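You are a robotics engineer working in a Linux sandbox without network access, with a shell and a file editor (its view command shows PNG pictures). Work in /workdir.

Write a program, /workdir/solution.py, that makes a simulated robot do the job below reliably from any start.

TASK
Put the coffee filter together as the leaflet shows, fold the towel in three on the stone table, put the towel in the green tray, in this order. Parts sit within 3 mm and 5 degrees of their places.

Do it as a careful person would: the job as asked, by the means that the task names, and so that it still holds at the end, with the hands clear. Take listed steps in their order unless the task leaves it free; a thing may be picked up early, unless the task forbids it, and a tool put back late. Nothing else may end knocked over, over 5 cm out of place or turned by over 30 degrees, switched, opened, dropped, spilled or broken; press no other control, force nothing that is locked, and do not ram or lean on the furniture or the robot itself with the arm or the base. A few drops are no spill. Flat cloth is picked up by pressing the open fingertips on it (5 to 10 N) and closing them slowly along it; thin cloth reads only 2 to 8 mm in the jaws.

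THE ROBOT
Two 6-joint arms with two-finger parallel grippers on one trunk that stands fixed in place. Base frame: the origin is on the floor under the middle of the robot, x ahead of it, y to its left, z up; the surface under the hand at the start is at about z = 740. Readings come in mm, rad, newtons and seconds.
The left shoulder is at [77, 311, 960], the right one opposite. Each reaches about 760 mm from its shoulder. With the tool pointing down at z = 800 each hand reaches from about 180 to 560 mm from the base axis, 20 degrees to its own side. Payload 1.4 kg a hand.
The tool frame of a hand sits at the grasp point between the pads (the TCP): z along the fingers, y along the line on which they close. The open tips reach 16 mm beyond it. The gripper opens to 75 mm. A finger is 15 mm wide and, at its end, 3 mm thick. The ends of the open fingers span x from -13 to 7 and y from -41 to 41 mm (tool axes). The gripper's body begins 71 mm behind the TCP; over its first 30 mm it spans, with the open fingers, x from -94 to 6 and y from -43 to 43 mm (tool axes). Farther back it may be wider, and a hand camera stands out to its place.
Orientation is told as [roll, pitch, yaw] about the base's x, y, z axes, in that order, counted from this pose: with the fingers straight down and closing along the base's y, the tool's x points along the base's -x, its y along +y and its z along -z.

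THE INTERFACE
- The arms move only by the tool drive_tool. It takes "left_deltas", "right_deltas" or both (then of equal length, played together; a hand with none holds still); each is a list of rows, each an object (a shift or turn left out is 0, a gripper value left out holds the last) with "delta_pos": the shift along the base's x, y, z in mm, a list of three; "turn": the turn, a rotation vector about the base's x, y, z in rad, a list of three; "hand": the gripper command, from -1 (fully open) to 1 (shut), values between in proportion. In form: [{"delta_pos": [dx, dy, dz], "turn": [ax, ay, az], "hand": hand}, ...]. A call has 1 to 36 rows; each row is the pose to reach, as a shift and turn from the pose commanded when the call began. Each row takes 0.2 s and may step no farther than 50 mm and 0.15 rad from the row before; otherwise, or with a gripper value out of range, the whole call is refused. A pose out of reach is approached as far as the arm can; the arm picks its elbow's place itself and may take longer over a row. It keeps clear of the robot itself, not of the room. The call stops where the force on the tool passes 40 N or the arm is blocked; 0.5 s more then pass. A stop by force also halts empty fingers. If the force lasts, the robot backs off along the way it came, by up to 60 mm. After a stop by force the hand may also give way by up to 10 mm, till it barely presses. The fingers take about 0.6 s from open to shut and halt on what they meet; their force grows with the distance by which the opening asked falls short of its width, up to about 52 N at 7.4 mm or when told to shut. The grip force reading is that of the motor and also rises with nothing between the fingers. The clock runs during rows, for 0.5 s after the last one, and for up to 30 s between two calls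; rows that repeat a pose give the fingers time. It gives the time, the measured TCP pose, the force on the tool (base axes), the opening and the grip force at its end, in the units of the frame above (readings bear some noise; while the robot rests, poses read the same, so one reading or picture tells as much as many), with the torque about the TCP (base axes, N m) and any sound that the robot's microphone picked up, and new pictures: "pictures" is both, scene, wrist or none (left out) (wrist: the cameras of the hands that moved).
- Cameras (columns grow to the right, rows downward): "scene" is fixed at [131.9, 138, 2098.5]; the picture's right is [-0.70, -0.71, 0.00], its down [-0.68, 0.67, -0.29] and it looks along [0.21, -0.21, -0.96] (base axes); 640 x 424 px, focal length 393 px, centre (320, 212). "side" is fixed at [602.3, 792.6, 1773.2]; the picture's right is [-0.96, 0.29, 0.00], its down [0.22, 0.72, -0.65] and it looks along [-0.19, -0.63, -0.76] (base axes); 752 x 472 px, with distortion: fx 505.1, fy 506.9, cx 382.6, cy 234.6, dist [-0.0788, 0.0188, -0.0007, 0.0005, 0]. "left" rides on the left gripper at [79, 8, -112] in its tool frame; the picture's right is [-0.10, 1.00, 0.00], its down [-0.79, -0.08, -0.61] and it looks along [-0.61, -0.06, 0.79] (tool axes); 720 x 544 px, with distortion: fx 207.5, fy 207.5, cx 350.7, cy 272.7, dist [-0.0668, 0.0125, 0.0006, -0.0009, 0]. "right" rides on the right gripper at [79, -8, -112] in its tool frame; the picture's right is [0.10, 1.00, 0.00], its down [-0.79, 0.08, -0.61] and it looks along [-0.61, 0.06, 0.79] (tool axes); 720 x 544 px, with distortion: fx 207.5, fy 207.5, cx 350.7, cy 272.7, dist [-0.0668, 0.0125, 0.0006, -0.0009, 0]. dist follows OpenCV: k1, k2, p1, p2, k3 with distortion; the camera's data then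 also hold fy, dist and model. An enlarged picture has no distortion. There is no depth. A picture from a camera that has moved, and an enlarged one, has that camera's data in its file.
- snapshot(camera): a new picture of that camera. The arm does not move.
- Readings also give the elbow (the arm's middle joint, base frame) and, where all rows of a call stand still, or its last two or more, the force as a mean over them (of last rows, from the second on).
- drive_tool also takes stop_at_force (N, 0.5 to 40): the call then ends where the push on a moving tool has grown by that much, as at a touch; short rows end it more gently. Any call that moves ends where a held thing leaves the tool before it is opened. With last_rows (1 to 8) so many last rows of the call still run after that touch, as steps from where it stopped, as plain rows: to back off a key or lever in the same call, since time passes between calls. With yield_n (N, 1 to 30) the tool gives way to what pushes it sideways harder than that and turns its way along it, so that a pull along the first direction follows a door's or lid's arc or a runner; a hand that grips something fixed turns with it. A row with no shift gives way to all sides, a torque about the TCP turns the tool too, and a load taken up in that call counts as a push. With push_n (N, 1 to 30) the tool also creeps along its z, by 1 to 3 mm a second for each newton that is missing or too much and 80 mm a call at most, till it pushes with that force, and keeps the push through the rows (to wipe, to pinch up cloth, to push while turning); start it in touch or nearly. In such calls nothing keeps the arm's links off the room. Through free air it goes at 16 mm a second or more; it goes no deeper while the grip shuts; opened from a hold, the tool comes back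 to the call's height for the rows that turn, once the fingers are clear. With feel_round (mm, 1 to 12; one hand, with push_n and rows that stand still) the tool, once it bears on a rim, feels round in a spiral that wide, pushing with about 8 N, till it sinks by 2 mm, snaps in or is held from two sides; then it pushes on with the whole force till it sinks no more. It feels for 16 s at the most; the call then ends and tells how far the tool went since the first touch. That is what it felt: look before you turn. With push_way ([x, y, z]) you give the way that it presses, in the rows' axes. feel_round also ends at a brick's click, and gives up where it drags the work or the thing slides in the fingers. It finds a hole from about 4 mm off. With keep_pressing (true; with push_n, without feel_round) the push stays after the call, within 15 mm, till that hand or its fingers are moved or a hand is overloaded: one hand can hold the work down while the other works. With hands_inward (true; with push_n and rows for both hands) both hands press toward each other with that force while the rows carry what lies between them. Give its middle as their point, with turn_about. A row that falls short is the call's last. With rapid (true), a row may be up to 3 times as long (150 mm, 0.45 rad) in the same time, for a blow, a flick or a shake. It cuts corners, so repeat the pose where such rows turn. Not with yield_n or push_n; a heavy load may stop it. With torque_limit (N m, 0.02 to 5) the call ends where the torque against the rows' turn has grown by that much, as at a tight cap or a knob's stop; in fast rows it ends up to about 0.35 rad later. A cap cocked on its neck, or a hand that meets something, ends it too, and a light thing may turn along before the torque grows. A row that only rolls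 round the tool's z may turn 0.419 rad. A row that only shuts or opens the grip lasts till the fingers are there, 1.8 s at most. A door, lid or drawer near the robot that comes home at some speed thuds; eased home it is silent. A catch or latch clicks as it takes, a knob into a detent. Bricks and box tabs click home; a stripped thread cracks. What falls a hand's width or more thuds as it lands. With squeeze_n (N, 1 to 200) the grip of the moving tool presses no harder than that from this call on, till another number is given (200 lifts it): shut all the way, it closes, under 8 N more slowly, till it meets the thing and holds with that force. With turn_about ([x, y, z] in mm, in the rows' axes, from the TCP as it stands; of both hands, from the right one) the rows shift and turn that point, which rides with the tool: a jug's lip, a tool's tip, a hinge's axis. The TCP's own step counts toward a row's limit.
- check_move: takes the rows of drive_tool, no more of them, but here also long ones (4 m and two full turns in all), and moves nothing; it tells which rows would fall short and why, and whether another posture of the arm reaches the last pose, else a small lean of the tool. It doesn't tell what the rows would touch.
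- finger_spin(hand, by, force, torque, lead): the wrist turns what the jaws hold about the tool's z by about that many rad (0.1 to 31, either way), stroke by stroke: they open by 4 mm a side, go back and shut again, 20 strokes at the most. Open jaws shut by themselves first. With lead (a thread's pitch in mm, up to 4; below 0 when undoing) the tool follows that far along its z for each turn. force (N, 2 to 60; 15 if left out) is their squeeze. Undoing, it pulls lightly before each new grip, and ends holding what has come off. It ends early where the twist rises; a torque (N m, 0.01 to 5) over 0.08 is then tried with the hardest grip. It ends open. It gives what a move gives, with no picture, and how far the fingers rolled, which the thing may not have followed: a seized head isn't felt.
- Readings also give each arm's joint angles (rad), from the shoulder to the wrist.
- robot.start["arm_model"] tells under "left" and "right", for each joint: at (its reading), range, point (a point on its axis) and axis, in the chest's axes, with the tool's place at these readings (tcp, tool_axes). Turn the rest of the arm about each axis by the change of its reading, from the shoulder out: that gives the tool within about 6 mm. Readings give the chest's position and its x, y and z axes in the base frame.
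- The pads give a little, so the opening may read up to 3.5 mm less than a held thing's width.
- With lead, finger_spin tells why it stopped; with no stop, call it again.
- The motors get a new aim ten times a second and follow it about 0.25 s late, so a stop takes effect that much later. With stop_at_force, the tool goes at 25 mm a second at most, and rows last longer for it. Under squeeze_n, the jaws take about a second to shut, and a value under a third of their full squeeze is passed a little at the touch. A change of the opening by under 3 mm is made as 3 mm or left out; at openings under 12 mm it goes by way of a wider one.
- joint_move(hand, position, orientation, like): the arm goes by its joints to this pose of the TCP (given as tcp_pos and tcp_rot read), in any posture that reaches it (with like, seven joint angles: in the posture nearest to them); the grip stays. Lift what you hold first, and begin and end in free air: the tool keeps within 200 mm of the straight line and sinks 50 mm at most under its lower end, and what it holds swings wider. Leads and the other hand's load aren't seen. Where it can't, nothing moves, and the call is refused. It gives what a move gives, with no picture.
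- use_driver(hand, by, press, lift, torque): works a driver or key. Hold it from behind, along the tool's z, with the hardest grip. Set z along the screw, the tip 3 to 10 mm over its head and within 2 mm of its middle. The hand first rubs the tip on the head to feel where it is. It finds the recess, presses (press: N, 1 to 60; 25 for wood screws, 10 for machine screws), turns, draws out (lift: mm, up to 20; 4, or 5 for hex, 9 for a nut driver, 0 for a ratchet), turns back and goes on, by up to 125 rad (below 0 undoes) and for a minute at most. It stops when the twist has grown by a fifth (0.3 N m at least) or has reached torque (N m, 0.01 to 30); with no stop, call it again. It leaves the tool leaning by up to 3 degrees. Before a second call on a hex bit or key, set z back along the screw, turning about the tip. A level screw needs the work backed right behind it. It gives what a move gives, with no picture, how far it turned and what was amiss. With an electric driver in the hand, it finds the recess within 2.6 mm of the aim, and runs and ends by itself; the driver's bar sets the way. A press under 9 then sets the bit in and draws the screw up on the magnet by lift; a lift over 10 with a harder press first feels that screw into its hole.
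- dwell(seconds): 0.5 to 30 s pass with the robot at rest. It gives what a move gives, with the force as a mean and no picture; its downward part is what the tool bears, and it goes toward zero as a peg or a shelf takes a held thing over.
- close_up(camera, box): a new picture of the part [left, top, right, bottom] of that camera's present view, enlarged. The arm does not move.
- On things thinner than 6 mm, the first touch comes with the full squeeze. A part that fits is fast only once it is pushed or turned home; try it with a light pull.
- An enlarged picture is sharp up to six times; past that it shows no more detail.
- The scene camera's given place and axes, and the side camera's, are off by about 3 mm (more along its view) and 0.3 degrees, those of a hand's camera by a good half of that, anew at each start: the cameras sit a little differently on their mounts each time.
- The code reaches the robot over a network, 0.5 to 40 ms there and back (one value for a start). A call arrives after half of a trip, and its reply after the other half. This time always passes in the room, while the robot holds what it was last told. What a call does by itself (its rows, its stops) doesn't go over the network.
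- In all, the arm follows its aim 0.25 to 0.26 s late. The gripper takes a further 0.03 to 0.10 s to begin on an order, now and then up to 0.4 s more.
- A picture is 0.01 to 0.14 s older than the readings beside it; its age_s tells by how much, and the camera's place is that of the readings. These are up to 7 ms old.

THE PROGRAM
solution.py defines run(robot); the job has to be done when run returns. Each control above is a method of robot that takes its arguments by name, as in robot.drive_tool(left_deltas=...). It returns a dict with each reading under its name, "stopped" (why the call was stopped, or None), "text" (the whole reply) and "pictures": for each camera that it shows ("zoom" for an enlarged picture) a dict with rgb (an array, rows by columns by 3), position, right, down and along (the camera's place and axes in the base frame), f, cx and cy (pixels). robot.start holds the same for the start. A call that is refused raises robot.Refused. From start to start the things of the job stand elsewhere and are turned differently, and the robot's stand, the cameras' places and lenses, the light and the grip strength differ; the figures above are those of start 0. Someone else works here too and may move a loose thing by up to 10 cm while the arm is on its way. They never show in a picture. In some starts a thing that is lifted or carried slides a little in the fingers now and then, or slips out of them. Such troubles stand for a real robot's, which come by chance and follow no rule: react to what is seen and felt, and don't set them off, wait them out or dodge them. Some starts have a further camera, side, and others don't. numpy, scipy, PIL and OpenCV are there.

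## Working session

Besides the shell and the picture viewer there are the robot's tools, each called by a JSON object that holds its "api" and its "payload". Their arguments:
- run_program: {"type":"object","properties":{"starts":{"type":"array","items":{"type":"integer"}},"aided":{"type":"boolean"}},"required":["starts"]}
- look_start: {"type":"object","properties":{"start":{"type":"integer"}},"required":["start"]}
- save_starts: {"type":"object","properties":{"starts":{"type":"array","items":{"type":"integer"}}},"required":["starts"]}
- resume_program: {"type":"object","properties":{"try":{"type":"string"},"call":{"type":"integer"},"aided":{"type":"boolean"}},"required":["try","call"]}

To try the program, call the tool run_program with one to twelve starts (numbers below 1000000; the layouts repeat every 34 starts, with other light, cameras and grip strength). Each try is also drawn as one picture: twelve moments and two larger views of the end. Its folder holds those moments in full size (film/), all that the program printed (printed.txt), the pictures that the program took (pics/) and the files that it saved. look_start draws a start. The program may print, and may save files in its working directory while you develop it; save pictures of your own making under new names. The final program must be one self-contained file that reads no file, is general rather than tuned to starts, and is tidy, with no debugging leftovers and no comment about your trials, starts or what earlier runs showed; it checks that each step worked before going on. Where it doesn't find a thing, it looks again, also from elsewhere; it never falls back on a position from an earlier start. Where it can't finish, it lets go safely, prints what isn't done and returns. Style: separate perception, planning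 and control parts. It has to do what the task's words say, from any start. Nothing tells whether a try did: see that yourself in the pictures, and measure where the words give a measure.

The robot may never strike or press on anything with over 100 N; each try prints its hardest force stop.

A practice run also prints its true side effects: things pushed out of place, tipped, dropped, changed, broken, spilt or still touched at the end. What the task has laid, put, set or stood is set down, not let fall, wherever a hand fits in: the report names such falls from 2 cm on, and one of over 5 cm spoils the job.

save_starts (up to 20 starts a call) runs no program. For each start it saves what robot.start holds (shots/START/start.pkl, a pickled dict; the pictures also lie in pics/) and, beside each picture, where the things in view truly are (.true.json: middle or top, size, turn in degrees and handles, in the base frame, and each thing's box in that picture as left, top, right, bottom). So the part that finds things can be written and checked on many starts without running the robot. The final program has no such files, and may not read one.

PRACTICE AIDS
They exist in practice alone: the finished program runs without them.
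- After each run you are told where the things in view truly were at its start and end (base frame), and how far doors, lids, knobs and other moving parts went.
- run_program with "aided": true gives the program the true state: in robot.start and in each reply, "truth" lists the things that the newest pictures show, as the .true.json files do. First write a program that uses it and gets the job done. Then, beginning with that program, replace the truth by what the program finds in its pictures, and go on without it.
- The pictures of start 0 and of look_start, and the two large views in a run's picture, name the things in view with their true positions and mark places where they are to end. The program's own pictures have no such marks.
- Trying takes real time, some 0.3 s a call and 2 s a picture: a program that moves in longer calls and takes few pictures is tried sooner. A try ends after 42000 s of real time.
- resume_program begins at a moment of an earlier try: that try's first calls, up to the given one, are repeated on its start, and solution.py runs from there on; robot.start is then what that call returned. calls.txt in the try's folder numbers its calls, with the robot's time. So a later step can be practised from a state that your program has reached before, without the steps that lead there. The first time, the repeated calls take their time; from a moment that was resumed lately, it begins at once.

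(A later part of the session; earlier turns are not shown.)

```bash
cd /workdir; wc -l src/*.py; cat src/dd_parts.py
```

```text
    23 src/a_head.py
   282 src/b_geometry.py
   167 src/d_room.py
   168 src/dd_parts.py
   263 src/e_towel.py
   145 src/f_plan.py
   173 src/fa_plan_filter.py
   290 src/fb_plan_towel.py
    59 src/fc_plan_tray.py
   286 src/g_control.py
   120 src/h_job.py
   121 src/k_cloth.py
   427 src/l_filter_job.py
   286 src/m_towel_job.py
    22 src/n_run.py
  2832 total


# ======================================================================== perception: the filter's parts

class Kind:
    """A part's measures, from its foot: its round top face, its grip and its seat above the cup's foot."""

    def __init__(self, name, radius, level, height, grip_width, grip_level, seat):
        self.name, self.radius, self.level, self.height = name, radius, level, height
        self.grip_width, self.grip_level, self.seat = grip_width, grip_level, seat


CUP = Kind("cup", 27.25, 58.0, 58.0, 56.0, 38.0, 0.0)
CHAMBER = Kind("chamber", 27.25, 68.0, 68.0, 56.0, 48.0, 51.0)
PLUNGER = Kind("plunger", 22.35, 3.0, 50.0, 13.0, 46.0, 58.0)
LID = Kind("lid", 27.25, 8.0, 26.0, 16.0, 21.0, 112.0)
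LID_BY_RIM = Kind("lid", 27.25, 8.0, 26.0, 56.0, 7.0, 112.0)
TUBES, BORE = (CUP, CHAMBER), 25.7


class Part:
    """A part in its place: the middle of its round top face, and its axis."""

    def __init__(self, kind, centre, axis=UP, seen=0.0):
        self.kind, self.centre, self.axis, self.seen = kind, np.array(centre, float), unit(axis), seen

    @property
    def tilt(self):
        return float(np.arccos(np.clip(self.axis[2], -1, 1)))

    @property
    def lies(self):
        return self.tilt > 1.0

    @property
    def lowest(self):
        return self.point(0)[2] - 24 * np.sin(self.tilt)

    def point(self, level):
        return self.centre + (level - self.kind.level) * self.axis

    def spokes(self, eye, angles):
        """Directions square to the axis, at these angles from the one that faces an eye."""
        aside = unit(np.cross(self.axis, eye - self.centre))
        return np.multiply.outer(np.cos(angles), np.cross(aside, self.axis)) + np.multiply.outer(np.sin(angles), aside)

    def moved(self, turn, shift):
        return Part(self.kind, turn @ self.centre + shift, turn @ self.axis, self.seen)

    def post(self):
        """An upright cylinder round the part: x, y, radius and top."""
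        kind, slant = self.kind, np.sin(self.tilt)
        radius = np.hypot(kind.radius, kind.height / 2) if self.lies else kind.radius + slant * kind.height / 2
        x, y, z = self.point(kind.height / 2)
        return x, y, radius, z + abs(self.axis[2]) * kind.height / 2 + slant * kind.radius

    def shines_on(self, eye, ray):
        """Whether its round top face, or its flank if it lies, is what shows on a ray."""
        middle = self.point(self.kind.height / 2) if self.lies else self.centre
        return norm(np.cross(middle - eye, ray)) < (32 if self.lies else 22)


class Sight:
    """A picture of steel parts. Their tops mirror the bluish ceiling, and the tubes are dark inside."""

    def __init__(self, view, table):
        colours = Colours(view, table, 1.0)
        self.view = view
        self.shine = np.clip((colours.blue - colours.red) / 0.15, -0.3, 1.5) * (1 - colours.tray)
        self.dark = -np.log(colours.relative.mean(axis=-1) + 0.03) / 2

    def shine_at(self, points):
        return np.clip(1.5 * sample(self.shine, self.view.project(points)), 0, 1)

    def shine_map(self, grid, z):
        return np.clip(1.5 * sample(self.shine, grid.pixels(self.view, z)), 0, 1)

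    def discs(self, middle, half, table):
        """The rays from the camera to the round steel faces on the table round a place, the clearest first."""
        grid = Grid(middle, half, 2.0)
        shine, radii = self.shine_map(grid, BOARD_Z + 35), np.hypot(*np.mgrid[-19:20, -19:20]) * grid.step
        score = mean_under(shine, radii < 23) - 1.2 * mean_under(shine, (radii > 31) & (radii < 38))
        score, rays = cv2.GaussianBlur(score, (0, 0), 2) * (table.distance(grid.points() + 40 * table.along) < 0), []
        while score.max() > 0.2 and len(rays) < 7:
            cell = cv2.minMaxLoc(score)[3]
            rays.append(unit(at(grid.world(cell), BOARD_Z + 35) - self.view.position))
            cv2.circle(score, cell, 19, 0, -1)
        return rays

    def end_shine(self, tube):
        """How much the end of a tube shines, or None if it is turned away."""
        if tube.axis @ unit(self.view.position - tube.centre) < 0.2:
            return None
        spokes = tube.spokes(self.view.position, np.arange(18) * np.pi / 9)[:, None] * np.arange(2, 17, 3)[:, None]
        return float(np.percentile(sample(self.shine, self.view.project(tube.centre + spokes)), 70))

    def shows_knob(self, plunger):
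        """Whether the round edge of the plunger's knob shows against the smooth inside of the chamber."""
        spokes = at(heading(np.arange(24) * np.pi / 12), 0)[:, None] * np.arange(4.0, 7.6, 0.5)[:, None]
        rings = (plunger.point(PLUNGER.height) + at(shift, 0) + spokes
                 for shift in itertools.product(range(-5, 6), repeat=2))
        return any(np.percentile(np.ptp(sample(self.dark, self.view.project(ring)), axis=1), 15) > 0.1 for ring in rings)

    def knob_contrast(self, lid):
        """How much darker it is where the lid's black knob should be than on its face to either side."""
        spokes = lid.spokes(self.view.position, np.outer([1, -1], np.linspace(1.0, 2.5, 12)))
        knob, face = (sample(self.dark, self.view.project(ring))
                      for ring in (lid.point(LID.height) + 4.5 * spokes, lid.centre + 21 * spokes))
        return float(knob.min() - np.percentile(face, 85))

    def track(self, guess, reach, depth, slant, arc=np.pi, bore=False):
        """A part fitted to the edge of its top face, or of its bore, on the arc that faces the camera.

        The guess may be off by reach sideways, depth along its axis and slant in tilt.
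        """
        view, cue, radius = (self.view, self.dark, BORE) if bore else (self.view, self.shine, guess.kind.radius)
        x = first = np.r_[guess.centre, guess.axis[:2] / guess.axis[2]]
        angles = np.linspace(-arc, arc, 90, endpoint=False)

        def misfit(x):
            axis = unit([x[3], x[4], 1])
            hits = view.position + rays * ((x[:3] - view.position) @ axis / (rays @ axis))[:, None]
            return np.linalg.norm(hits - x[:3], axis=1) - radius

        for search in np.geomspace(reach, 1.2, 4):
            spokes = Part(guess.kind, x[:3], [x[3], x[4], 1]).spokes(view.position, angles)
            radii = radius + np.arange(-search - 1, search + 1, 0.1)
            pixels = view.project(x[:3] + spokes[:, None] * radii[:, None])
            sums = np.cumsum(sample(cue, pixels), axis=1) / 10
            inner, outer = sums[:, 10:-10] - sums[:, :-20], sums[:, 20:] - sums[:, 10:-10]
            drop = (inner - outer) * soft((inner - 0.25) / 0.3)
            good = (drop.max(axis=1) > 0.22) & view.sees(x[:3] + radius * spokes, 8)
            if good.sum() < 12:
                return Part(guess.kind, guess.centre, guess.axis)
            rays = view.rays(pixels[good, drop.argmax(axis=1)[good] + 10])
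            x = fit(misfit, x, first, [reach, reach, depth, slant, slant], search / 5, 4)
        return Part(guess.kind, x[:3], [x[3], x[4], 1], float(np.sum(abs(misfit(x)) < 0.35)) / len(angles))


def lying_tube(kind, sights, middle, ground):
    """The tube on its side that best fits the shine of its flank in several pictures of a place.

    Of its ends, the mouth shines too, while the foot mirrors the warm ground.
    """
    grid, offsets, fits = Grid(middle, 90, 2.0), Grid((0, 0), 56, 2.0).points(), []
    shine = np.mean([sight.shine_map(grid, ground + 1.5 * kind.radius) for sight in sights], axis=0)
    near = np.linalg.norm(grid.points() - middle[:2], axis=-1) < 35
    for angle in np.arange(0, np.pi, 0.04):
        gaps = Rect((0, 0), angle, kind.height, 38).distance(offsets)
        _, score, _, cell = cv2.minMaxLoc((mean_under(shine, gaps < 0) - mean_under(shine, abs(gaps - 7.5) < 3.5)) * near)
        fits.append((score, at(grid.world(cell), ground + kind.grip_width / 2), at(heading(angle), 0)))
    score, middle, axis = max(fits, key=by_worth)
    tubes = [Part(kind, middle + sense * kind.height / 2 * axis, sense * axis, score) for sense in (1, -1)]
    shines = [[sight.end_shine(tube) for sight in sights] for tube in tubes]
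    return tubes[np.argmax([max((value for value in values if value is not None), default=-0.1) for values in shines])]


def upturned_lid(sights, middle, ground):
    """The lid, resting on its knob and its rim, that best fits the shine in several pictures of a place."""
    slant, fits = 0.66, []
    places = at(Grid(middle, 36, 2.5).points().reshape(-1, 2), ground + LID.radius * np.sin(slant))
    for angle in np.arange(24) * np.pi / 12:
        axis = at(np.sin(slant) * heading(angle), -np.cos(slant))
        spokes = Part(LID, middle, axis).spokes(middle + UP, np.arange(20) * np.pi / 10)
        inner, outer = (np.mean([sight.shine_at(places[:, None] + radius * spokes) for sight in sights], axis=(0, 2))
                        for radius in (25, 31))
        fits.append(Part(LID_BY_RIM, places[np.argmax(inner - outer)], axis, np.max(inner - outer)))
    return max(fits, key=lambda part: part.seen)
```

```bash
cd /workdir; cat src/l_filter_job.py; cat src/fa_plan_filter.py
```

```text
# ======================================================================== the job: the filter

def best_worth(row):
    return max(map(by_worth, row.values()), default=-np.inf)


class FilterJob:
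    """Stack the chamber on the cup, lower the plunger into it and put the lid on."""

    ORDER = (CUP, CHAMBER, PLUNGER, LID)
    TOPS = (None, CUP, CHAMBER, CHAMBER, LID)
    COCKED = 0.11

    def __init__(self, bench):
        self.bench, self.rig = bench, bench.rig
        self.planner = FilterPlanner(bench.room, self.rig.arms)
        self.arm = self.planner.arm
        self.side = self.arm.side
        self.loose, self.cup, self.built, self.sited, self.carried = {}, None, 0, False, None

    def run(self):
        troubles = 0
        for _ in range(20):
            try:
                if not self.loose:
                    self.survey()
                if self.built < 4 and not self.advance():
                    self.loose = {}
            except Failure:
                self.put_down()
                self.loose, troubles = {}, troubles + 1
                if troubles > 2:
                    raise
            if self.built == 4:
                self.bench.posts = [self.top().post()]
                return
        raise Failure(f"the {self.ORDER[self.built].name} does not go into its place")

    def confirm(self):
        """See that the stack still stands whole, and put its lid back if that has come off."""
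        top = self.top()
        if not any(self.in_place(LID, self.look_at(top, 9.0)) for _ in self.viewpoints(top.centre, 3)):
            self.loose, self.built = {}, 3
            self.run()

    def advance(self):
        """Bring the next part to its place, or nearer to it; tells whether all is still known."""
        planner = self.planner
        part = next((part for part in self.loose.values() if part.lies), self.loose.get(self.ORDER[self.built]))
        if part is None:
            return False
        if part.lies:
            return self.stand_up(part)
        others = self.others(part.kind)
        if part.kind is CUP:
            fit_to_build = planner.can_build(part, others)
            limit = np.inf if not fit_to_build else -1 if self.sited else planner.drawback(part) - 25
            move = self.relocation(part, lambda spot: planner.drawback(spot) < limit and planner.can_build(spot, others))
            if move or not fit_to_build:
                self.sited = self.relocate(part, move)
                return self.sited
            self.book(part)
            return True
        goal = seated(part.kind, self.cup)
        attitudes = self.grasp(part, goal)
        if attitudes is None:
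            return self.relocate(part, self.relocation(part, lambda spot: len(planner.grasps(spot, goal, others)) > 8))
        return self.add(part, *attitudes)

    # ---- what stands where

    def top(self):
        return seated(self.TOPS[self.built], self.cup)

    def others(self, kind):
        return [part for part in self.loose.values() if part.kind is not kind] + ([self.top()] if self.built else [])

    def safe_z(self):
        return max([part.post()[3] for part in self.others(None)] + [BOARD_Z + CHAMBER.height + 8]) + 22

    def restack(self, top):
        """Take the place of the whole stack from that of its top part."""
        self.cup = Part(CUP, top.point(CUP.level - top.kind.seat), top.axis)

    def book(self, top):
        self.loose.pop(self.ORDER[self.built], None)
        self.built += 1
        self.restack(top)

    def look(self, middle, radius):
        return Sight(self.rig.close_up(self.side, around(middle, radius)), self.bench.table_colours[self.side])

    def look_at(self, part, reach):
        return self.look(part.centre, part.kind.radius + reach + 12).track(part, reach, 4.0, 0.1)

    def viewpoints(self, point, count):
        """Take the hand to one place after another from which it sees a point."""
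        for route in itertools.islice(self.planner.look_routes(point, self.safe_z() + 25, self.others(None)), count):
            if self.rig.play(route.paths({self.side: FULL_OPENING})):
                yield

    def sightings(self):
        """Rays to round steel faces: from the scene camera, from the hand at several places, and farther afield."""
        board, table, colours = self.planner.board, self.bench.table, self.bench.table_colours
        self.bench.park()
        scene = Sight(self.rig.close_up("scene", around(at(board.middle, BOARD_Z), 250)), colours["scene"])
        yield scene.view.position, scene.discs(board.middle, 280, table)
        for along in (-110, 0, 110):
            for _ in self.viewpoints(at(board.point(along, 0), BOARD_Z + 70), 1):
                sight = Sight(self.rig.picture(self.side), colours[self.side])
                yield sight.view.position, sight.discs(board.middle, 280, table)
        self.bench.park()
        scene = Sight(self.rig.picture("scene"), colours["scene"])
        yield scene.view.position, scene.discs(table.middle, 560, table)

    def identify(self, eye, ray, roles):
        """For each role (a kind and the height of its foot), the worth and the fit of the round face on a ray."""
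        guesses = [Part(kind, eye + ray * (BOARD_Z - 2 + foot + kind.level - eye[2]) / ray[2]) for kind, foot in roles]
        middle = np.mean([guess.centre for guess in guesses], axis=0)
        rows = []
        for _ in self.viewpoints(middle, 3):
            sight = self.look(middle, 80)
            fits = [sight.track(guess, 11.0, 8.0, 0.25) for guess in guesses]
            rows.append({role: (self.planner.likeness(part, role[1]), part) for role, part in zip(roles, fits)})
            if best_worth(rows[-1]) > 0.6 or len(rows) > 1 and max(part.seen for part in fits) < 0.15:
                break
        return max(rows, key=best_worth, default={})

    def identify_fallen(self, eye, ray, roles):
        """The same for a tube that lies on its side."""
        middle = eye + ray * (BOARD_Z + 35 - eye[2]) / ray[2]
        sights, ground = [self.look(middle, 80) for _ in self.viewpoints(middle, 5)], self.planner.ground(middle)
        tubes = {kind: lying_tube(kind, sights, middle, ground) for kind in TUBES if len(sights) > 2}
        return {(kind, foot): (tubes[kind].seen - 0.32, tubes[kind]) if kind in tubes and not foot else (-1.0, None)
                for kind, foot in roles}

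    def roles(self, built):
        """What is to be seen when so many parts are in place: the loose ones and the top of the stack."""
        top = [(self.TOPS[built], self.TOPS[built].seat)] if built else []
        return [(kind, 0.0) for kind in self.ORDER[built:]] + top

    def survey(self):
        """Find the loose parts and the stack, on which the next part may have come to lie, or which may be down."""
        states = [self.built, self.built + 1, 0] if self.built > 1 else [0, 2] if self.built else [0]
        roles, rows = list(dict.fromkeys(role for built in states for role in self.roles(built))), []
        for eye, rays in self.sightings():
            for identify in (self.identify, self.identify_fallen):
                for ray in rays:
                    if not any(max(row.values(), key=by_worth)[1].shines_on(eye, ray) for row in rows):
                        rows += [row for row in [identify(eye, ray, roles)] if best_worth(row) > 0.3]
                        if self.adopt(states[0], rows):
                            return
                if any(self.adopt(built, rows) for built in states[1:]):
                    return
        raise Failure("a part of the filter is not to be found")

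    def adopt(self, built, rows):
        """Take it that so many parts are in place, if the faces found bear that out."""
        roles = self.roles(built)
        choices = [[row[role] for row, role in zip(order, roles)] for order in itertools.permutations(rows, len(roles))]
        best = max(choices, key=lambda choice: sum(map(by_worth, choice)), default=None)
        if best is None or min(map(by_worth, best)) < 0.2:
            return False
        parts = [part for _, part in best]
        cocked = built and parts[-1].kind is CHAMBER and parts[-1].tilt > self.COCKED
        if built > self.built and not cocked and not self.shows(self.ORDER[built - 1], parts[-1]):
            return False
        if cocked or built > self.built and not self.sits_right(parts[-1]):
            self.built = self.ORDER.index(parts[-1].kind)
            self.loose, self.cup = {part.kind: part for part in parts}, self.planner.standing(CUP, parts[-1].point(0))
            return True
        self.loose, self.built = {part.kind: part for part in parts[:4 - built]}, built
        if built:
            self.restack(parts[-1])
        return True

    def sits_right(self, top):
        """Whether the top of the stack is level and at its height."""
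        ground = max(self.planner.ground(top.centre), self.cup.point(0)[2])
        slant = min(top.tilt, max(norm(top.axis - self.cup.axis), top.tilt - 0.05))
        return top.seen >= 0.5 and slant <= 0.06 and top.point(-top.kind.seat)[2] <= ground + 5

    def shows(self, kind, top):
        """Whether the knob of the lid or the plunger, if that was added last, is seen at the top of the stack."""
        if kind is LID:
            places = itertools.chain([None], self.viewpoints(top.centre, 2))
            return any(self.look(top.centre, 45).knob_contrast(top) > 0.15 for _ in places)
        plunger = Part(PLUNGER, top.point(PLUNGER.seat + PLUNGER.level - CHAMBER.seat), top.axis)
        return kind in TUBES or any(self.look(top.centre, 45).shows_knob(plunger) for _ in self.viewpoints(top.centre, 2))

    def in_place(self, kind, top):
        return self.sits_right(top) and self.shows(kind, top)

    # ---- handling

    def pad(self):
        position, axes = self.arm.pose
        return position + axes @ PAD

    def placed(self, held):
        position, axes = self.arm.pose
        return held.moved(axes, position)

    def gripped(self, part):
        position, axes = self.arm.pose
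        return part.moved(axes.T, -axes.T @ position)

    def holding(self, kind):
        return abs(self.arm.opening - kind.grip_width + 1.5) < 4

    def travel(self, position, axes, hanging, opening=None):
        """Go over all parts to a pose, with something that hangs this far below the TCP."""
        z = self.safe_z() + hanging
        start, first_axes = self.arm.aim
        poses = [(at(start, max(z, start[2])), first_axes), (at(position, max(z, position[2])), axes, opening),
                 (position, axes)]
        return self.rig.play({self.side: through(self.arm.aim, poses)})

    def grip(self, part, approach):
        """Come in from this offset, shut the fingers on a part and lift it; gives it in the tool's frame."""
        rig, side, grip = self.rig, self.side, part.point(part.kind.grip_level)
        rig.nudge(side, PAD, grip + approach, 1.5)
        rig.shift(side, grip - self.pad(), stop_at_force=12.0)
        rig.nudge(side, PAD, grip, 1.2, 3)
        held, self.carried = self.gripped(part), part.kind
        rig.stand({side: [0.0]}, squeeze_n=20.0)
        rig.stand({side: [0.0] * 2}, squeeze_n=45.0)
        rig.shift(side, 20 * unit(approach))
        return held

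    def pick(self, part, axes):
        """Take a part and lift it; gives it in the tool's frame, or None."""
        kind, rig, side = part.kind, self.rig, self.side
        self.travel(part.point(kind.height + 22) - axes @ PAD, axes, 20, jaw_width(kind))
        found = self.look_at(part, 9.0)
        if found.seen < 0.5:
            rig.shift(side, (self.safe_z() + 25 - self.pad()[2]) * UP)
            fits = (self.look_at(part, 9.0) for _ in self.viewpoints(part.centre, 2))
            found = next((other for other in fits if other.seen >= 0.5), None)
            if found is None:
                return None
            self.travel(found.point(kind.height + 22) - axes @ PAD, axes, 20, jaw_width(kind))
        held = self.in_hand(self.grip(found, (kind.height + 22 - kind.grip_level) * found.axis), 5.0)
        if held is None or not is_firm(held):
            self.put_down()
            return None
        return held

    def in_hand(self, held, reach, sight=None):
        """The held part anew in the tool's frame, or None if the hand has lost it."""
        if not self.holding(held.kind):
            return None
        sight, bore = sight or self.look(self.placed(held).centre, 50), held.kind in TUBES
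        found = sight.track(self.placed(held), reach, reach, reach / 30, bore=bore)
        if found.seen < 0.5:
            fits = [sight.track(self.placed(guess), 5.0, 5.0, 0.15, bore=bore) for guess in slips(held)]
            found = max([found] + [part for part in fits if part.seen > 0.5], key=lambda part: part.seen)
        return self.gripped(found) if found.seen > 0.35 else held

    def release(self, kind):
        """Open the fingers and draw them up, clear of all parts."""
        self.rig.stand({self.side: [20.0 if kind is PLUNGER else jaw_width(kind)] * 2})
        self.carried = None
        self.rig.shift(self.side, max(self.safe_z() + 12 - self.pad()[2], kind.height - kind.grip_level + 25) * UP)

    def put_down(self):
        """Lower what the hand still holds till it stands on something, and let go."""
        if self.carried:
            if self.holding(self.carried):
                self.rig.shift(self.side, (TABLE_Z + self.carried.grip_level - self.pad()[2]) * UP, stop_at_force=10.0)
            self.release(self.carried)

    def set_down(self, held, axes, goal):
        """Stand the held part on a free spot; tells whether it stands there."""
        if norm(goal.centre - self.placed(held).centre) > 70:
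            self.travel(goal.point(32) - axes @ held.point(0), axes, held.kind.grip_level + 12)
            held = self.in_hand(held, 4.0) or held
        if self.holding(held.kind):
            axes = turn_onto(axes @ held.axis, UP) @ axes
            self.rig.move(self.side, goal.point(14) - axes @ held.point(0), axes, step=15.0)
            self.rig.nudge(self.side, held.point(0), goal.point(10), 2.0)
            self.rig.shift(self.side, -13 * UP, stop_at_force=10.0)
        self.release(held.kind)
        self.loose[held.kind] = self.look_at(goal, 8.0)
        return self.loose[held.kind].seen > 0.5

    def grasp(self, part, goal):
        """The best attitudes for taking a part to its goal that the robot itself finds free, or None."""
        for take, give in self.planner.grasps(part, goal, self.others(part.kind))[:30]:
            grip = part.point(part.kind.grip_level - 3) - take @ PAD
            if self.rig.is_clear({self.side: [(at(grip, SAFE_Z), take, None), (grip, take, None)]}):
                return take, give
        return None

    def relocation(self, part, suits):
        """The first spot that suits a part, with the attitudes that take it there, or None."""
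        spots = filter(suits, self.planner.spots(part, self.others(part.kind)))
< truncated lines 300-337 >
...nd)
        return False

    def hover(self, held, axes, under, offset):
        """Bring the held part's foot to this offset from the stack's rim, and fit both anew.

        None stands for a part that is lost from the hand or from sight.
        """
        far = offset[2] > 15
        leeway = (9.0, 2.0, 0.01, 1.4) if far else (2.5, 0.7, 0.01, 1.1) if offset[2] > 0 else (3.0, 2.0, 0.03, 2.2)
        self.rig.move(self.side, under.centre + offset - axes @ held.point(0), axes, step=15.0)
        for _ in range(3):
            self.rig.nudge(self.side, held.point(0), under.centre + offset, 2.5 if far else 0.9)
            if not self.holding(held.kind):
                return None, under
            rise = max(offset[2] + held.kind.level, 0) / 2
            sight = self.look(under.centre + rise * UP, 44 + rise / 2)
            if far or held.kind is CHAMBER:
                held = self.in_hand(held, 4.0, sight)
            under = sight.track(under, *leeway)
            if under.seen < 0.4 or far and under.tilt > self.COCKED or not is_firm(held):
                return held, None
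            if far or norm((self.placed(held).point(0) - under.centre - offset)[:2]) < 1.0:
                break
        return held, under

    def slip_on(self, held, axes, under):
        """Lean the chamber or the lid, dip its low edge into the rim, sweep that to the wall and lower it."""
        out, up = unit(at(-axes[:2, 0], 0)), under.axis
        held, under = self.hover(held, rotation(0.09 * np.cross(UP, out)) @ axes, under, 6 * up - 4.5 * out)
        if held is not None and under is not None:
            for depth, ahead, tries in ((0.3, -4.5, 2), (1.0, 2.5, 4), (5.5, 2.5, 2)):
                self.rig.nudge(self.side, held.point(0), under.centre - depth * up + ahead * out, 1.3, tries)
            held = self.in_hand(held, 3.0)
        return held, under

    def lower_into(self, held, axes, under):
        """Lower the plunger down the middle of the chamber till it is just over the floor."""
        held, under = self.hover(held, axes, under, 5 * under.axis)
        if held is not None and under is not None:
            floor = (PLUNGER.seat - CHAMBER.seat - CHAMBER.height) * under.axis
            self.rig.nudge(self.side, held.point(0), under.centre - 7 * under.axis, 1.5, 2)
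            for depth in (0.5, 0.85, 0.85):
                way = under.centre + depth * floor - self.placed(held).point(0)
                if way[2] < -3:
                    self.rig.shift(self.side, way, stop_at_force=12.0)
            if (self.placed(held).point(0) - under.centre - floor)[2] < 15:
                held, found = self.hover(held, self.arm.aim[1], under, floor + 4 * under.axis)
                under = found or under
        return held, under

    def add(self, part, take, give):
        """Take a loose part and seat it on the stack; tells whether all is still known."""
        kind, held, under = part.kind, self.pick(part, take), self.top()
        if held is None:
            return False
        del self.loose[kind]
        self.travel(under.centre + 28 * UP - give @ held.point(0), give, kind.grip_level + 12)
        for attempt in range(5):
            held, under = self.hover(held, turn_onto(give @ held.axis, under.axis) @ give, under, 28 * UP)
            if held is None or under is None:
                break
            self.restack(under)
            if self.built == 1 and attempt and not self.planner.stands_firm(self.cup):
                break
            insert = self.lower_into if kind is PLUNGER else self.slip_on
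            held, under = insert(held, turn_onto(give @ held.axis, under.axis) @ give, under)
            if held is None or under is None:
                break
            self.restack(under)
            error = self.placed(held).point(0) - seated(kind, self.cup).point(0)
            ahead = error[:2] @ unit(-give[:2, 0])
            if error[2] < 8 if kind is PLUNGER else error[2] < 4.5 + attempt / 2 and ahead > -1:
                return self.leave(kind)
            self.rig.shift(self.side, (under.centre[2] + 20 - self.placed(held).point(0)[2]) * UP)
        spots = self.planner.spots(part, self.others(kind))
        if self.holding(kind) and spots:
            self.rig.shift(self.side, 25 * UP)
            self.set_down(held, take, spots[0])
        self.put_down()
        return False

    def leave(self, kind):
        """Let go of a part on the stack and see how it sits; one that sits badly counts as loose again."""
        self.release(kind)
        top = self.look_at(seated(self.TOPS[self.built + 1], self.cup), 9.0)
        if self.in_place(kind, top):
            self.book(top)
            return True
        self.loose[kind] = top
        return top.seen > 0.5 and kind is not PLUNGER


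# ======================================================================== planning: the filter

PAD = np.array([-2.0, 0.0, 9.0])
CLEARANCE = 35.0
PLATFORM_X, PLATFORM_Z = 175.0, 858.0


def jaw_width(kind):
    return min(kind.grip_width + 22, FULL_OPENING)


def slips(held):
    """Where a part, given in the tool's frame, may be after it has slid or swung between the pads."""
    slides = np.arange(0, held.kind.height - held.kind.grip_level + 4, 7)
    for slide, swing in itertools.product(slides, (0, -0.25, 0.25, -0.5, 0.5)):
        turn = rotation([0, swing, 0])
        yield held.moved(turn, PAD - turn @ (PAD + slide * held.axis))


def is_firm(held):
    """Whether a part, given in the tool's frame, still lies deep enough between the pads."""
    kind = held.kind
    return (PAD - held.point(kind.grip_level)) @ held.axis < min(kind.height - kind.grip_level + 0.5, 9)


def post_gap(points, posts):
    """The distance of points from the posts and from the robot's platform."""
    x, y, z = np.moveaxis(points, -1, 0)
    gaps = [outside(np.hypot(x - px, y - py) - radius, z - top) for px, py, radius, top in posts]
    return np.min(gaps + [outside(x - PLATFORM_X, z - PLATFORM_Z)], axis=0)


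def hand_gap(position, axes, opening, posts):
    """The least gap round a hand with its jaws at this opening."""
    half = opening / 2
    balls = np.array([(-3, half + 1, 9, 8), (-5, half + 2, -10, 11), (-10, half + 2, -38, 17), (-22, half + 2, -22, 12),
                      (-45, half + 2, -48, 16), (-20, 25, -88, 24), (-72, 25, -88, 24), (-42, 0, -125, 62),
                      (*CAMERA, 28)])
    balls = np.r_[balls, balls * [1, -1, 1, 1]]
    middles = position[..., None, :] + np.swapaxes(axes @ balls[:, :3].T, -1, -2)
    return np.min(post_gap(middles, posts) - balls[:, 3], axis=-1)


def in_sight(position, axes, point, posts):
    """Whether the camera of a hand in this pose has a free view of a point."""
    eye = position + axes @ CAMERA
    ray = point + (eye - point)[..., None, :] * np.linspace(0.1, 0.9, 17)[:, None]
    return post_gap(ray, [post for post in posts if norm(point[:2] - post[:2]) > 20]).min(axis=-1) > 3


class FilterPlanner:
    """Chooses the cup's site, and how the hand is turned to take and to set each part."""

    TILTS = np.arange(-0.6, 1.11, 0.1)[:, None]
    TURNS = np.linspace(-1.8, 1.8, 19)

    def __init__(self, room, arms):
        self.room, self.arms, self.board = room, arms, room.board
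        self.arm = min(arms.values(), key=lambda arm: norm(arm.kinematics.base - room.board.middle))

    def freedom(self, kind, grips, axes, others):
        """For each attitude, the room round a hand with its pads at these points; -inf where it has none."""
        worth, posts = [], [other.post() for other in others]
        for grip in grips:
            position = grip - axes @ PAD
            space = np.nan_to_num(self.room.ball_space(self.arm, arm_balls(self.arm, position, axes)))
            room = np.minimum(hand_gap(position, axes, jaw_width(kind), posts), space - 3)
            worth.append(np.where(self.arm.reaches(position, axes) & (room > 0), np.minimum(room, 12), -np.inf))
        return np.min(worth, axis=0)

    def holds(self, part, others, lift):
        """Hand attitudes on a part, by tilt and turn, and the worth of each from its seat up to lift."""
        yaws = self.arm.kinematics.bearing(part.centre) + self.TURNS
        axes = turn_onto(UP, part.axis) @ attitude(0.0, -self.TILTS, yaws)
        grips = [part.point(part.kind.grip_level + level) for level in (0.0, lift)]
        watched = in_sight(grips[1] - axes @ PAD, axes, part.centre, [other.post() for other in others])
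        return axes, (self.freedom(part.kind, grips, axes, others) + 6 * watched
                      - 20 * abs(self.TILTS - 0.3) - 2 * abs(self.TURNS))

    def grasps(self, part, goal, others):
        """Pairs of attitudes in which the hand takes a part and sets it in its goal, the best first."""
        under = [other for other in others if norm((other.centre - goal.centre)[:2]) < 20]
        entry = max([other.point(other.kind.height)[2] - goal.point(0)[2] for other in under] + [0.0])
        take, take_worth = self.holds(part, others, CLEARANCE)
        give, give_worth = self.holds(goal, [other for other in others if other not in under], entry + CLEARANCE)
        worth = take_worth + give_worth.max(axis=1, keepdims=True)
        if under:
            worth[(self.TILTS[:, 0] < 0.15) | (self.TILTS[:, 0] > (0.75 if part.kind is CHAMBER else 0.55))] = -np.inf
        order = zip(*np.unravel_index(np.argsort(-worth, axis=None), worth.shape))
        return [(take[i, j], give[i, give_worth[i].argmax()]) for i, j in order if np.isfinite(worth[i, j])]

    def rightings(self, tube, others):
        """Moves that stand a fallen tube up, the best first, then those that lay it across the arm's reach for that.

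        A move gives the attitudes in which the hand takes the tube and sets it down, and where the pads then are.
        """
        kind, kinematics, moves = tube.kind, self.arm.kinematics, []
        grip, tilts, turns = tube.point(kind.grip_level), np.arange(-1.0, 1.01, 0.1)[:, None], np.linspace(-1.4, 1.4, 5)
        take_turns = wrap(angle_of(tube.axis) + [0, np.pi] - kinematics.bearing(grip))
        takes = attitude(0.0, -tilts, kinematics.bearing(grip) + take_turns)
        take_worth = self.freedom(kind, [grip + rise * UP for rise in (0, 40, 80)], takes, others) - 6 * abs(tilts)
        for spot in [spot for spot in self.spots(tube, others) if self.board.distance(spot.centre) < -32][::8]:
            gives = attitude(0.0, -tilts, kinematics.bearing(spot.centre) + turns)
            grips = [spot.point(level) for level in (kind.radius, kind.grip_level, kind.grip_level + 60)]
            laid, stood = (self.freedom(kind, grips[first:], gives, others) - 6 * abs(tilts)
                           - abs(norm(spot.centre[:2] - kinematics.base) - 350) / 15 for first in (0, 1))
            for i, j in np.argwhere(np.isfinite(take_worth) & (abs(take_turns) < 2.0)):
                lean = np.arccos(np.clip(gives[..., 2, :] @ (tube.axis @ takes[i, j]), -1, 1))
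                across = (abs(lean - np.pi / 2) < 0.05) & (abs(turns) > 1.3)
                worth = np.where(lean < 0.4, stood - 40 * lean, np.where(across, laid - 100, -np.inf))
                worth += take_worth[i, j] - 4 * abs(turns - take_turns[j])
                best = np.unravel_index(worth.argmax(), worth.shape)
                height = kind.grip_level * np.cos(lean[best]) + kind.radius * np.sin(lean[best])
                moves.append((worth[best], takes[i, j], gives[best], spot.point(height)))
        return [move[1:] for move in sorted(moves, key=by_worth, reverse=True) if np.isfinite(move[0])]

    def ground(self, xy):
        return BOARD_Z if self.board.distance(xy) < 0 else TABLE_Z

    def standing(self, kind, xy):
        return Part(kind, at(xy, self.ground(xy) + kind.level))

    def likeness(self, part, foot):
        """How well a fit shows, and how well its height suits a part with its foot so high over the ground."""
        ground = part.point(0) - foot * UP
        on_board = (part.tilt < 0.07 or foot) and self.board.distance(ground) < 3
        error = part.lowest - foot - (BOARD_Z if on_board else TABLE_Z)
        return part.seen - (error / 12) ** 2 - (part.tilt > 0.5)

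    def stands_firm(self, cup):
        """Whether the cup stands level and clear of the board's edge, even if it is nudged outward."""
        outward = heading(self.arm.kinematics.bearing(cup.centre))
        edges = self.board.distance(cup.point(0)[:2] + np.outer([0, 10], outward))
        return cup.tilt < 0.06 and (edges.max() < -14 or edges.min() > 30)

    def can_build(self, cup, others):
        """Whether the hand can set the other parts on the cup where it stands, and see its rim meanwhile."""
        tilts, bearing = abs(self.TILTS[:, 0] - 0.35) < 0.2, self.arm.kinematics.bearing(cup.centre)
        near_rim = cup.centre - at(CUP.radius * heading(bearing), 0)
        return (self.stands_firm(cup) and in_sight(cup.centre + 70 * UP, attitude(0.0, -0.4, bearing), near_rim, [])
                and all(np.isfinite(self.holds(seated(kind, cup), others, CLEARANCE + 25)[1][tilts]).any()
                        for kind in (CHAMBER, LID)))

    def drawback(self, cup):
        """How far a site is from the arm's steadiest reach, and how much it is in the towel's way."""
        xy = cup.point(0)[:2]
        lane_side = np.sign(self.board.local(self.room.tray.middle)[1])
        return max(abs(norm(xy - self.arm.kinematics.base) - 360) - 50, 0) + max(lane_side * self.board.local(xy)[1], 0)

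    def spots(self, part, others):
        """A part as it would stand on the free spots of the board, the nearest or, for the cup, the best first."""
        spots = [self.standing(part.kind, xy) for xy in self.board.point(*np.mgrid[-125:126:8, -40:41:8].reshape(2, -1))
                 if all(norm(xy - other.post()[:2]) > other.post()[2] + part.post()[2] + 15 for other in others)]
        return sorted(spots, key=lambda spot: norm((spot.point(0) - part.point(0))[:2])
                      + (8 * self.drawback(spot) - 2 * min(-self.board.distance(spot.centre), 35) if part.kind is CUP else 0))

    def look_routes(self, point, z, others):
        """Routes to poses from which the hand's camera looks down on a point at a slant, from several sides."""
        bearing, posts = self.arm.kinematics.bearing(point), [other.post() for other in others]
        for turn in (0, 0.8, -0.8, 1.5, -1.5):
            for back in (10, 60, -30, 110):
                way = [stance(point[:2] - back * heading(bearing + turn), z, bearing + turn)]
                route = Route(self.room, self.arms, {self.arm.side: way}, 45.0, 0.25)
                if route.lack <= 0 and in_sight(*(poses[-1] for poses in route.poses[self.arm.side]), point, posts):
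                    yield route
                    break


def seated(kind, cup):
    """A part of this kind in its place on the cup."""
    return Part(kind, cup.point(kind.seat + kind.level), cup.axis)
```

```bash
cd /workdir; sed -n 296,342p src/l_filter_job.py; cat dev/t61.py; cat dev/e30.py dev/topple.py dev/e32.py dev/fl.py
```

```text
    def relocation(self, part, suits):
        """The first spot that suits a part, with the attitudes that take it there, or None."""
        spots = filter(suits, self.planner.spots(part, self.others(part.kind)))
        for spot in itertools.islice(spots, 0, 40, 4):
            attitudes = self.grasp(part, spot)
            if attitudes:
                return spot, *attitudes
        return None

    def relocate(self, part, move):
        """Take a part to a spot or, if there is no such move, a neighbour out of its way; tells whether that went well."""
        neighbours = sorted((other for other in self.loose.values() if other is not part and not other.lies),
                            key=lambda other: norm(other.centre - part.centre))
        place = part.post()[:2]
        while move is None:
            if not neighbours or norm(neighbours[0].centre[:2] - place) > 130:
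                raise Failure("the hand has no room to take a part of the filter")
            part = neighbours.pop(0)
            move = self.relocation(part, lambda spot: norm(spot.centre[:2] - place) > 135)
        spot, take, give = move
        held = self.pick(part, take)
        return held is not None and self.set_down(held, give, spot)

    def stand_up(self, tube):
        """Set a fallen tube on its foot, or lay it where that can be done. It then has to be found anew."""
        kind, z = tube.kind, self.safe_z() + 50
        grip = tube.point(kind.grip_level)
        for take, give, goal in self.planner.rightings(tube, self.others(kind))[:30]:
            poses = [(at(point, level) - axes @ PAD, axes) for point, level, axes in (
                (grip, z, take), (grip, grip[2], take), (grip, z, take), (goal, z, give), (goal, goal[2], give))]
            if self.rig.is_clear({self.side: through(self.arm.aim, poses, 80.0)}):
                break
        else:
            return self.relocate(tube, None)
        self.travel(grip + 45 * UP - take @ PAD, take, 50, FULL_OPENING)
        self.grip(tube, 45 * UP)
        if self.holding(kind):
            self.travel(goal + 20 * UP - give @ PAD, give, 50)
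            self.rig.nudge(self.side, PAD, goal + 14 * UP, 2.0)
            self.rig.shift(self.side, -22 * UP, stop_at_force=10.0)
        self.release(kind)
        return False

    def hover(self, held, axes, under, offset):
        """Bring the held part's foot to this offset from the stack's rim, and fit both anew.

from S import *
for f in sorted(glob.glob('/workdir/runs/04[79]*/ly_*.pkl')):
    views,middle,ground,col,T,to=loadp(f)
    if '142' in f and int(f[-7:-4])>200: continue
    near=[n for n,t in T.items() if 'filter' in n and 'board' not in n and 'leaf' not in n and norm((np.array(t['centre'])+to-middle)[:2])<50]
    if '145' in f and not near and int(f.split('_')[-1][:-4])>600: continue
    S_=[Sight(v,col) for v in views]; t0=time.time(); p=upturned_lid(S_,middle,ground); t=T['filter lid']
    print(f[14:],len(views),[(n[-4:],T[n]['tilt']) for n in near],'%.2f'%p.seen,p.point(13)-t['centre']-to if 'filter lid' in near else '',p.axis,'%.1fs'%(time.time()-t0),'tube %.2f'%lying_tube(CUP,S_,middle,ground).seen)
def run(robot):
    spy=Spy(robot); B=Bench(Rig(spy)); B.calibrate(); J=FilterJob(B); FD['J']=J
    try: J.run()
    except Failure as e: print('FILTERFAIL',e)
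    note(J,'END'); B.park(); print('DONE t%d'%spy.t)
def topple(J,kind,rng,drop=14):
    P=J.planner; part=J.loose[kind]; others=J.others(kind); axes,worth=P.holds(part,others,35)
    ok=np.argwhere(np.isfinite(worth)); ok=ok[np.argsort(ok[:,0]-.01*worth[tuple(ok.T)])]; cands=[]
    spots=[P.standing(kind,xy) for xy in P.board.point(*np.mgrid[-125:126:25,-130:61:30].reshape(2,-1)*[[1],[-np.sign(P.board.local(J.bench.room.tray.middle)[1])]]) if all(norm(xy-o.post()[:2])>75 for o in others) and xy[0]>270]
    for k in rng.permutation(len(spots))[:25]:
        a2,w2=P.holds(Part(CHAMBER,at(spots[k].centre,BOARD_Z+80)),others,35)
        for i2,j2 in np.argwhere(np.isfinite(w2)):
            for i,j in (ok[0],ok[-1]):
                if 12<=abs(i2-i)<=16 and (kind in TUBES or abs(i2-i)>=14): cands.append((rng.random(),axes[i,j],a2[i2,j2],spots[k]))
    if not cands: print('NOTE no topple',kind.name); return None
    _,take,give,spot=max(cands,key=by_worth); held=J.pick(part,take)
    if held is None: print('NOTE no pick'); return None
    J.travel(at(spot.centre,BOARD_Z+60)-give@PAD,give,60); ax=J.placed(held).axis
    J.release(kind); J.rig.robot.dwell(seconds=2.0); J.rig.robot.snapshot(camera=J.side); t=J.rig.robot.truth[TN[kind.name]]
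    print('NOTE toppled',kind.name,'axis',ax,t); c=np.array(t['centre'])+toff(J.bench); J.loose[kind]=Part(CHAMBER,at(c,BOARD_Z+60)); return c,ax
def run(robot):
    spy=Spy(robot); B=Bench(Rig(spy)); B.calibrate(); J=FilterJob(B); FD['J']=J; J.survey(); s=start_no(); rng=np.random.default_rng(s)
    for kind in ((CUP,CHAMBER) if s%3==2 else (CHAMBER,CUP)):
        try: r=topple(J,kind,rng)
        except Failure as e: print('NOTE fail',e); J.put_down(); r=None
        if r: break
    print('NOTE start t%d'%spy.t); J=FilterJob(B); FD['J']=J
    try: J.run()
    except Failure as e: print('FILTERFAIL',e)
    note(J,'END'); B.park(); print('DONE t%d'%spy.t)
TN={'cup':'plain filter cup','chamber':'pierced filter chamber','plunger':'filter plunger','lid':'filter lid'}
_track=Sight.track; FD={'ims':{},'J':None}
def track(self,guess,*a,**kw):
    p=_track(self,guess,*a,**kw); J=FD['J']; spy=J.rig.robot; n=spy.n; view=self.view
    if n not in FD['ims']: FD['ims']={n:np.clip(view.rgb*1.4,0,255).astype(np.uint8),'k':0}; FD['rec']=[]
    im=FD['ims'][n]; k=FD['ims']['k']; FD['ims']['k']+=1
    for q,col in ((guess,(255,255,0)),(p,(0,255,0) if p.seen>.3 else (255,0,0))):
        R=turn_onto(UP,q.axis)
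        for u in view.project(q.centre+at(heading(np.arange(0,6.28,.2))*q.kind.radius,0)@R.T): cv2.circle(im,(int(u[0]),int(u[1])),2,col,-1)
    cv2.putText(im,'%d #%d %s %.2f t%.1f'%(start_no(),n,p.kind.name,p.seen,np.degrees(p.tilt)),(5,58+28*k),0,.9,(255,255,255),2); cv2.imwrite('p_%03d.jpg'%n,im[...,::-1])
    t=spy.truth.get(TN[p.kind.name]); e=p.point(p.kind.height/2)-t['centre']-toff(J.bench) if t else None
    if p.seen>.25 or a[0]<10: print('TRACK #%d'%n,p.kind.name,'seen %.2f'%p.seen,'moved',p.centre-guess.centre,'tilt %.1f/%s'%(np.degrees(p.tilt),t and t['tilt']),'err',e)
    FD['rec'].append((guess,a,p))
    if FD.get('save'): pickle.dump((view,J.bench.table_colours[J.side],FD['rec'],dict(spy.truth),toff(J.bench),J.arm.pose),open('p_%03d.pkl'%n,'wb'))
    return p
Sight.track=track
def note(J,tag,x=0,side=False):
    T=J.rig.robot.truth
    if not T: return
    c=np.array(T[TN['cup']]['centre']); 
    if side: side_view(J.rig.robot,c+[0,0,60],70); cv2.imwrite('s_%03d.png'%J.rig.robot.n,J.rig.robot.last['pictures']['zoom']['rgb'][...,::-1])
    else: J.rig.robot.snapshot(camera=J.side)
    c=np.array(T[TN['cup']]['centre'])
    print('NOTE #%d'%J.rig.robot.n,tag,np.round(x,1),{n[:3]:((np.array(T[TN[n]]['centre'])-c).astype(int).tolist(),T[TN[n]]['tilt']) for n in TN if n!='cup' and TN[n] in T and norm((np.array(T[TN[n]]['centre'])-c)[:2])<30},'cup',c,T[TN['cup']]['tilt'])
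def logged(cls,name):
    f=getattr(cls,name)
    def g(s,*a,**k):
        r=f(s,*a,**k); print('STEP',name,[getattr(getattr(x,'kind',x),'name','') for x in a[:1]],r if isinstance(r,(bool,np.bool_)) else '','built',s.built,[k.name for k in s.loose]); return r
    setattr(cls,name,g)
for _n in ('survey','add','relocate','leave','in_place','stand_up'): logged(FilterJob,_n)
_knob=Sight.shows_knob
def shows_knob(self,p):
    r=_knob(self,p); n=FD['J'].rig.robot.n; pickle.dump((self.view,FD['J'].bench.table_colours[FD['J'].side],p),open('k_%03d.pkl'%n,'wb')); print('STEP knob',r); return r
Sight.shows_knob=shows_knob
_kc=Sight.knob_contrast
def knob_contrast(self,p):
    r=_kc(self,p); print('STEP lidknob %.2f'%r); return r
Sight.knob_contrast=knob_contrast
_firm=is_firm
def is_firm(h):
    print('FIRM',h.kind.name,'%.1f'%((PAD-h.point(h.kind.grip_level))@h.axis),'seen %.2f'%h.seen); return _firm(h)
for _n in ('slip_on','lower_into'):
    def _w(f,n=_n):
        def g(J,*a):
            h,u=f(J,*a)
            note(J,n,-99 if h is None or u is None else (J.placed(h).point(0)-u.point(h.kind.seat-u.kind.seat))); return h,u
        return g
    setattr(FilterJob,_n,_w(getattr(FilterJob,_n)))
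_lt=lying_tube
def lying_tube(kind,sights,middle,ground):
    p=_lt(kind,sights,middle,ground); J=FD['J']; t=J.rig.robot.truth.get(TN[kind.name]); n=J.rig.robot.n
    print('LYING #%d'%n,kind.name,len(sights),'seen %.2f'%p.seen,'at',p.point(kind.height/2),'axis',p.axis,'err',t and p.point(kind.height/2)-t['centre']-toff(J.bench),t and t['tilt'])
    pickle.dump(([s.view for s in sights],middle,ground,J.bench.table_colours[J.side],dict(J.rig.robot.truth),toff(J.bench)),open('ly_%03d.pkl'%n,'wb')); return p
_grip,_rel=FilterJob.grip,FilterJob.release
def snap(J,tag):
    side_view(J.rig.robot,J.pad(),110); im=J.rig.robot.last['pictures']['zoom']['rgb']; w=im.shape[1]; im=np.clip(cv2.resize(im[:,w//2-236:w//2+236],(441,441))*1.3,0,255).astype(np.uint8)
    cv2.putText(im,'%d #%d %s'%(start_no(),J.rig.robot.n,tag),(4,432),0,.8,(255,255,255),2); cv2.imwrite('top_%03d.png'%J.rig.robot.n,im[...,::-1])
def dev_grip(J,part,a):
    h=_grip(J,part,a)
    if part.lies: print('RIGHT take',np.round(angles_of(J.arm.aim[1]),2),'op',J.arm.opening); snap(J,'took')
    return h
def dev_rel(J,kind):
    up=sys._getframe(1).f_code.co_name=='stand_up'
    if up: print('RIGHT give',np.round(angles_of(J.arm.aim[1]),2),'op',J.arm.opening,J.rig.stopped); snap(J,'set')
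    _rel(J,kind)
    if up: J.rig.robot.snapshot(camera=J.side); print('RIGHT then',J.rig.robot.truth[TN[kind.name]]['tilt'])
FilterJob.grip,FilterJob.release=dev_grip,dev_rel
```

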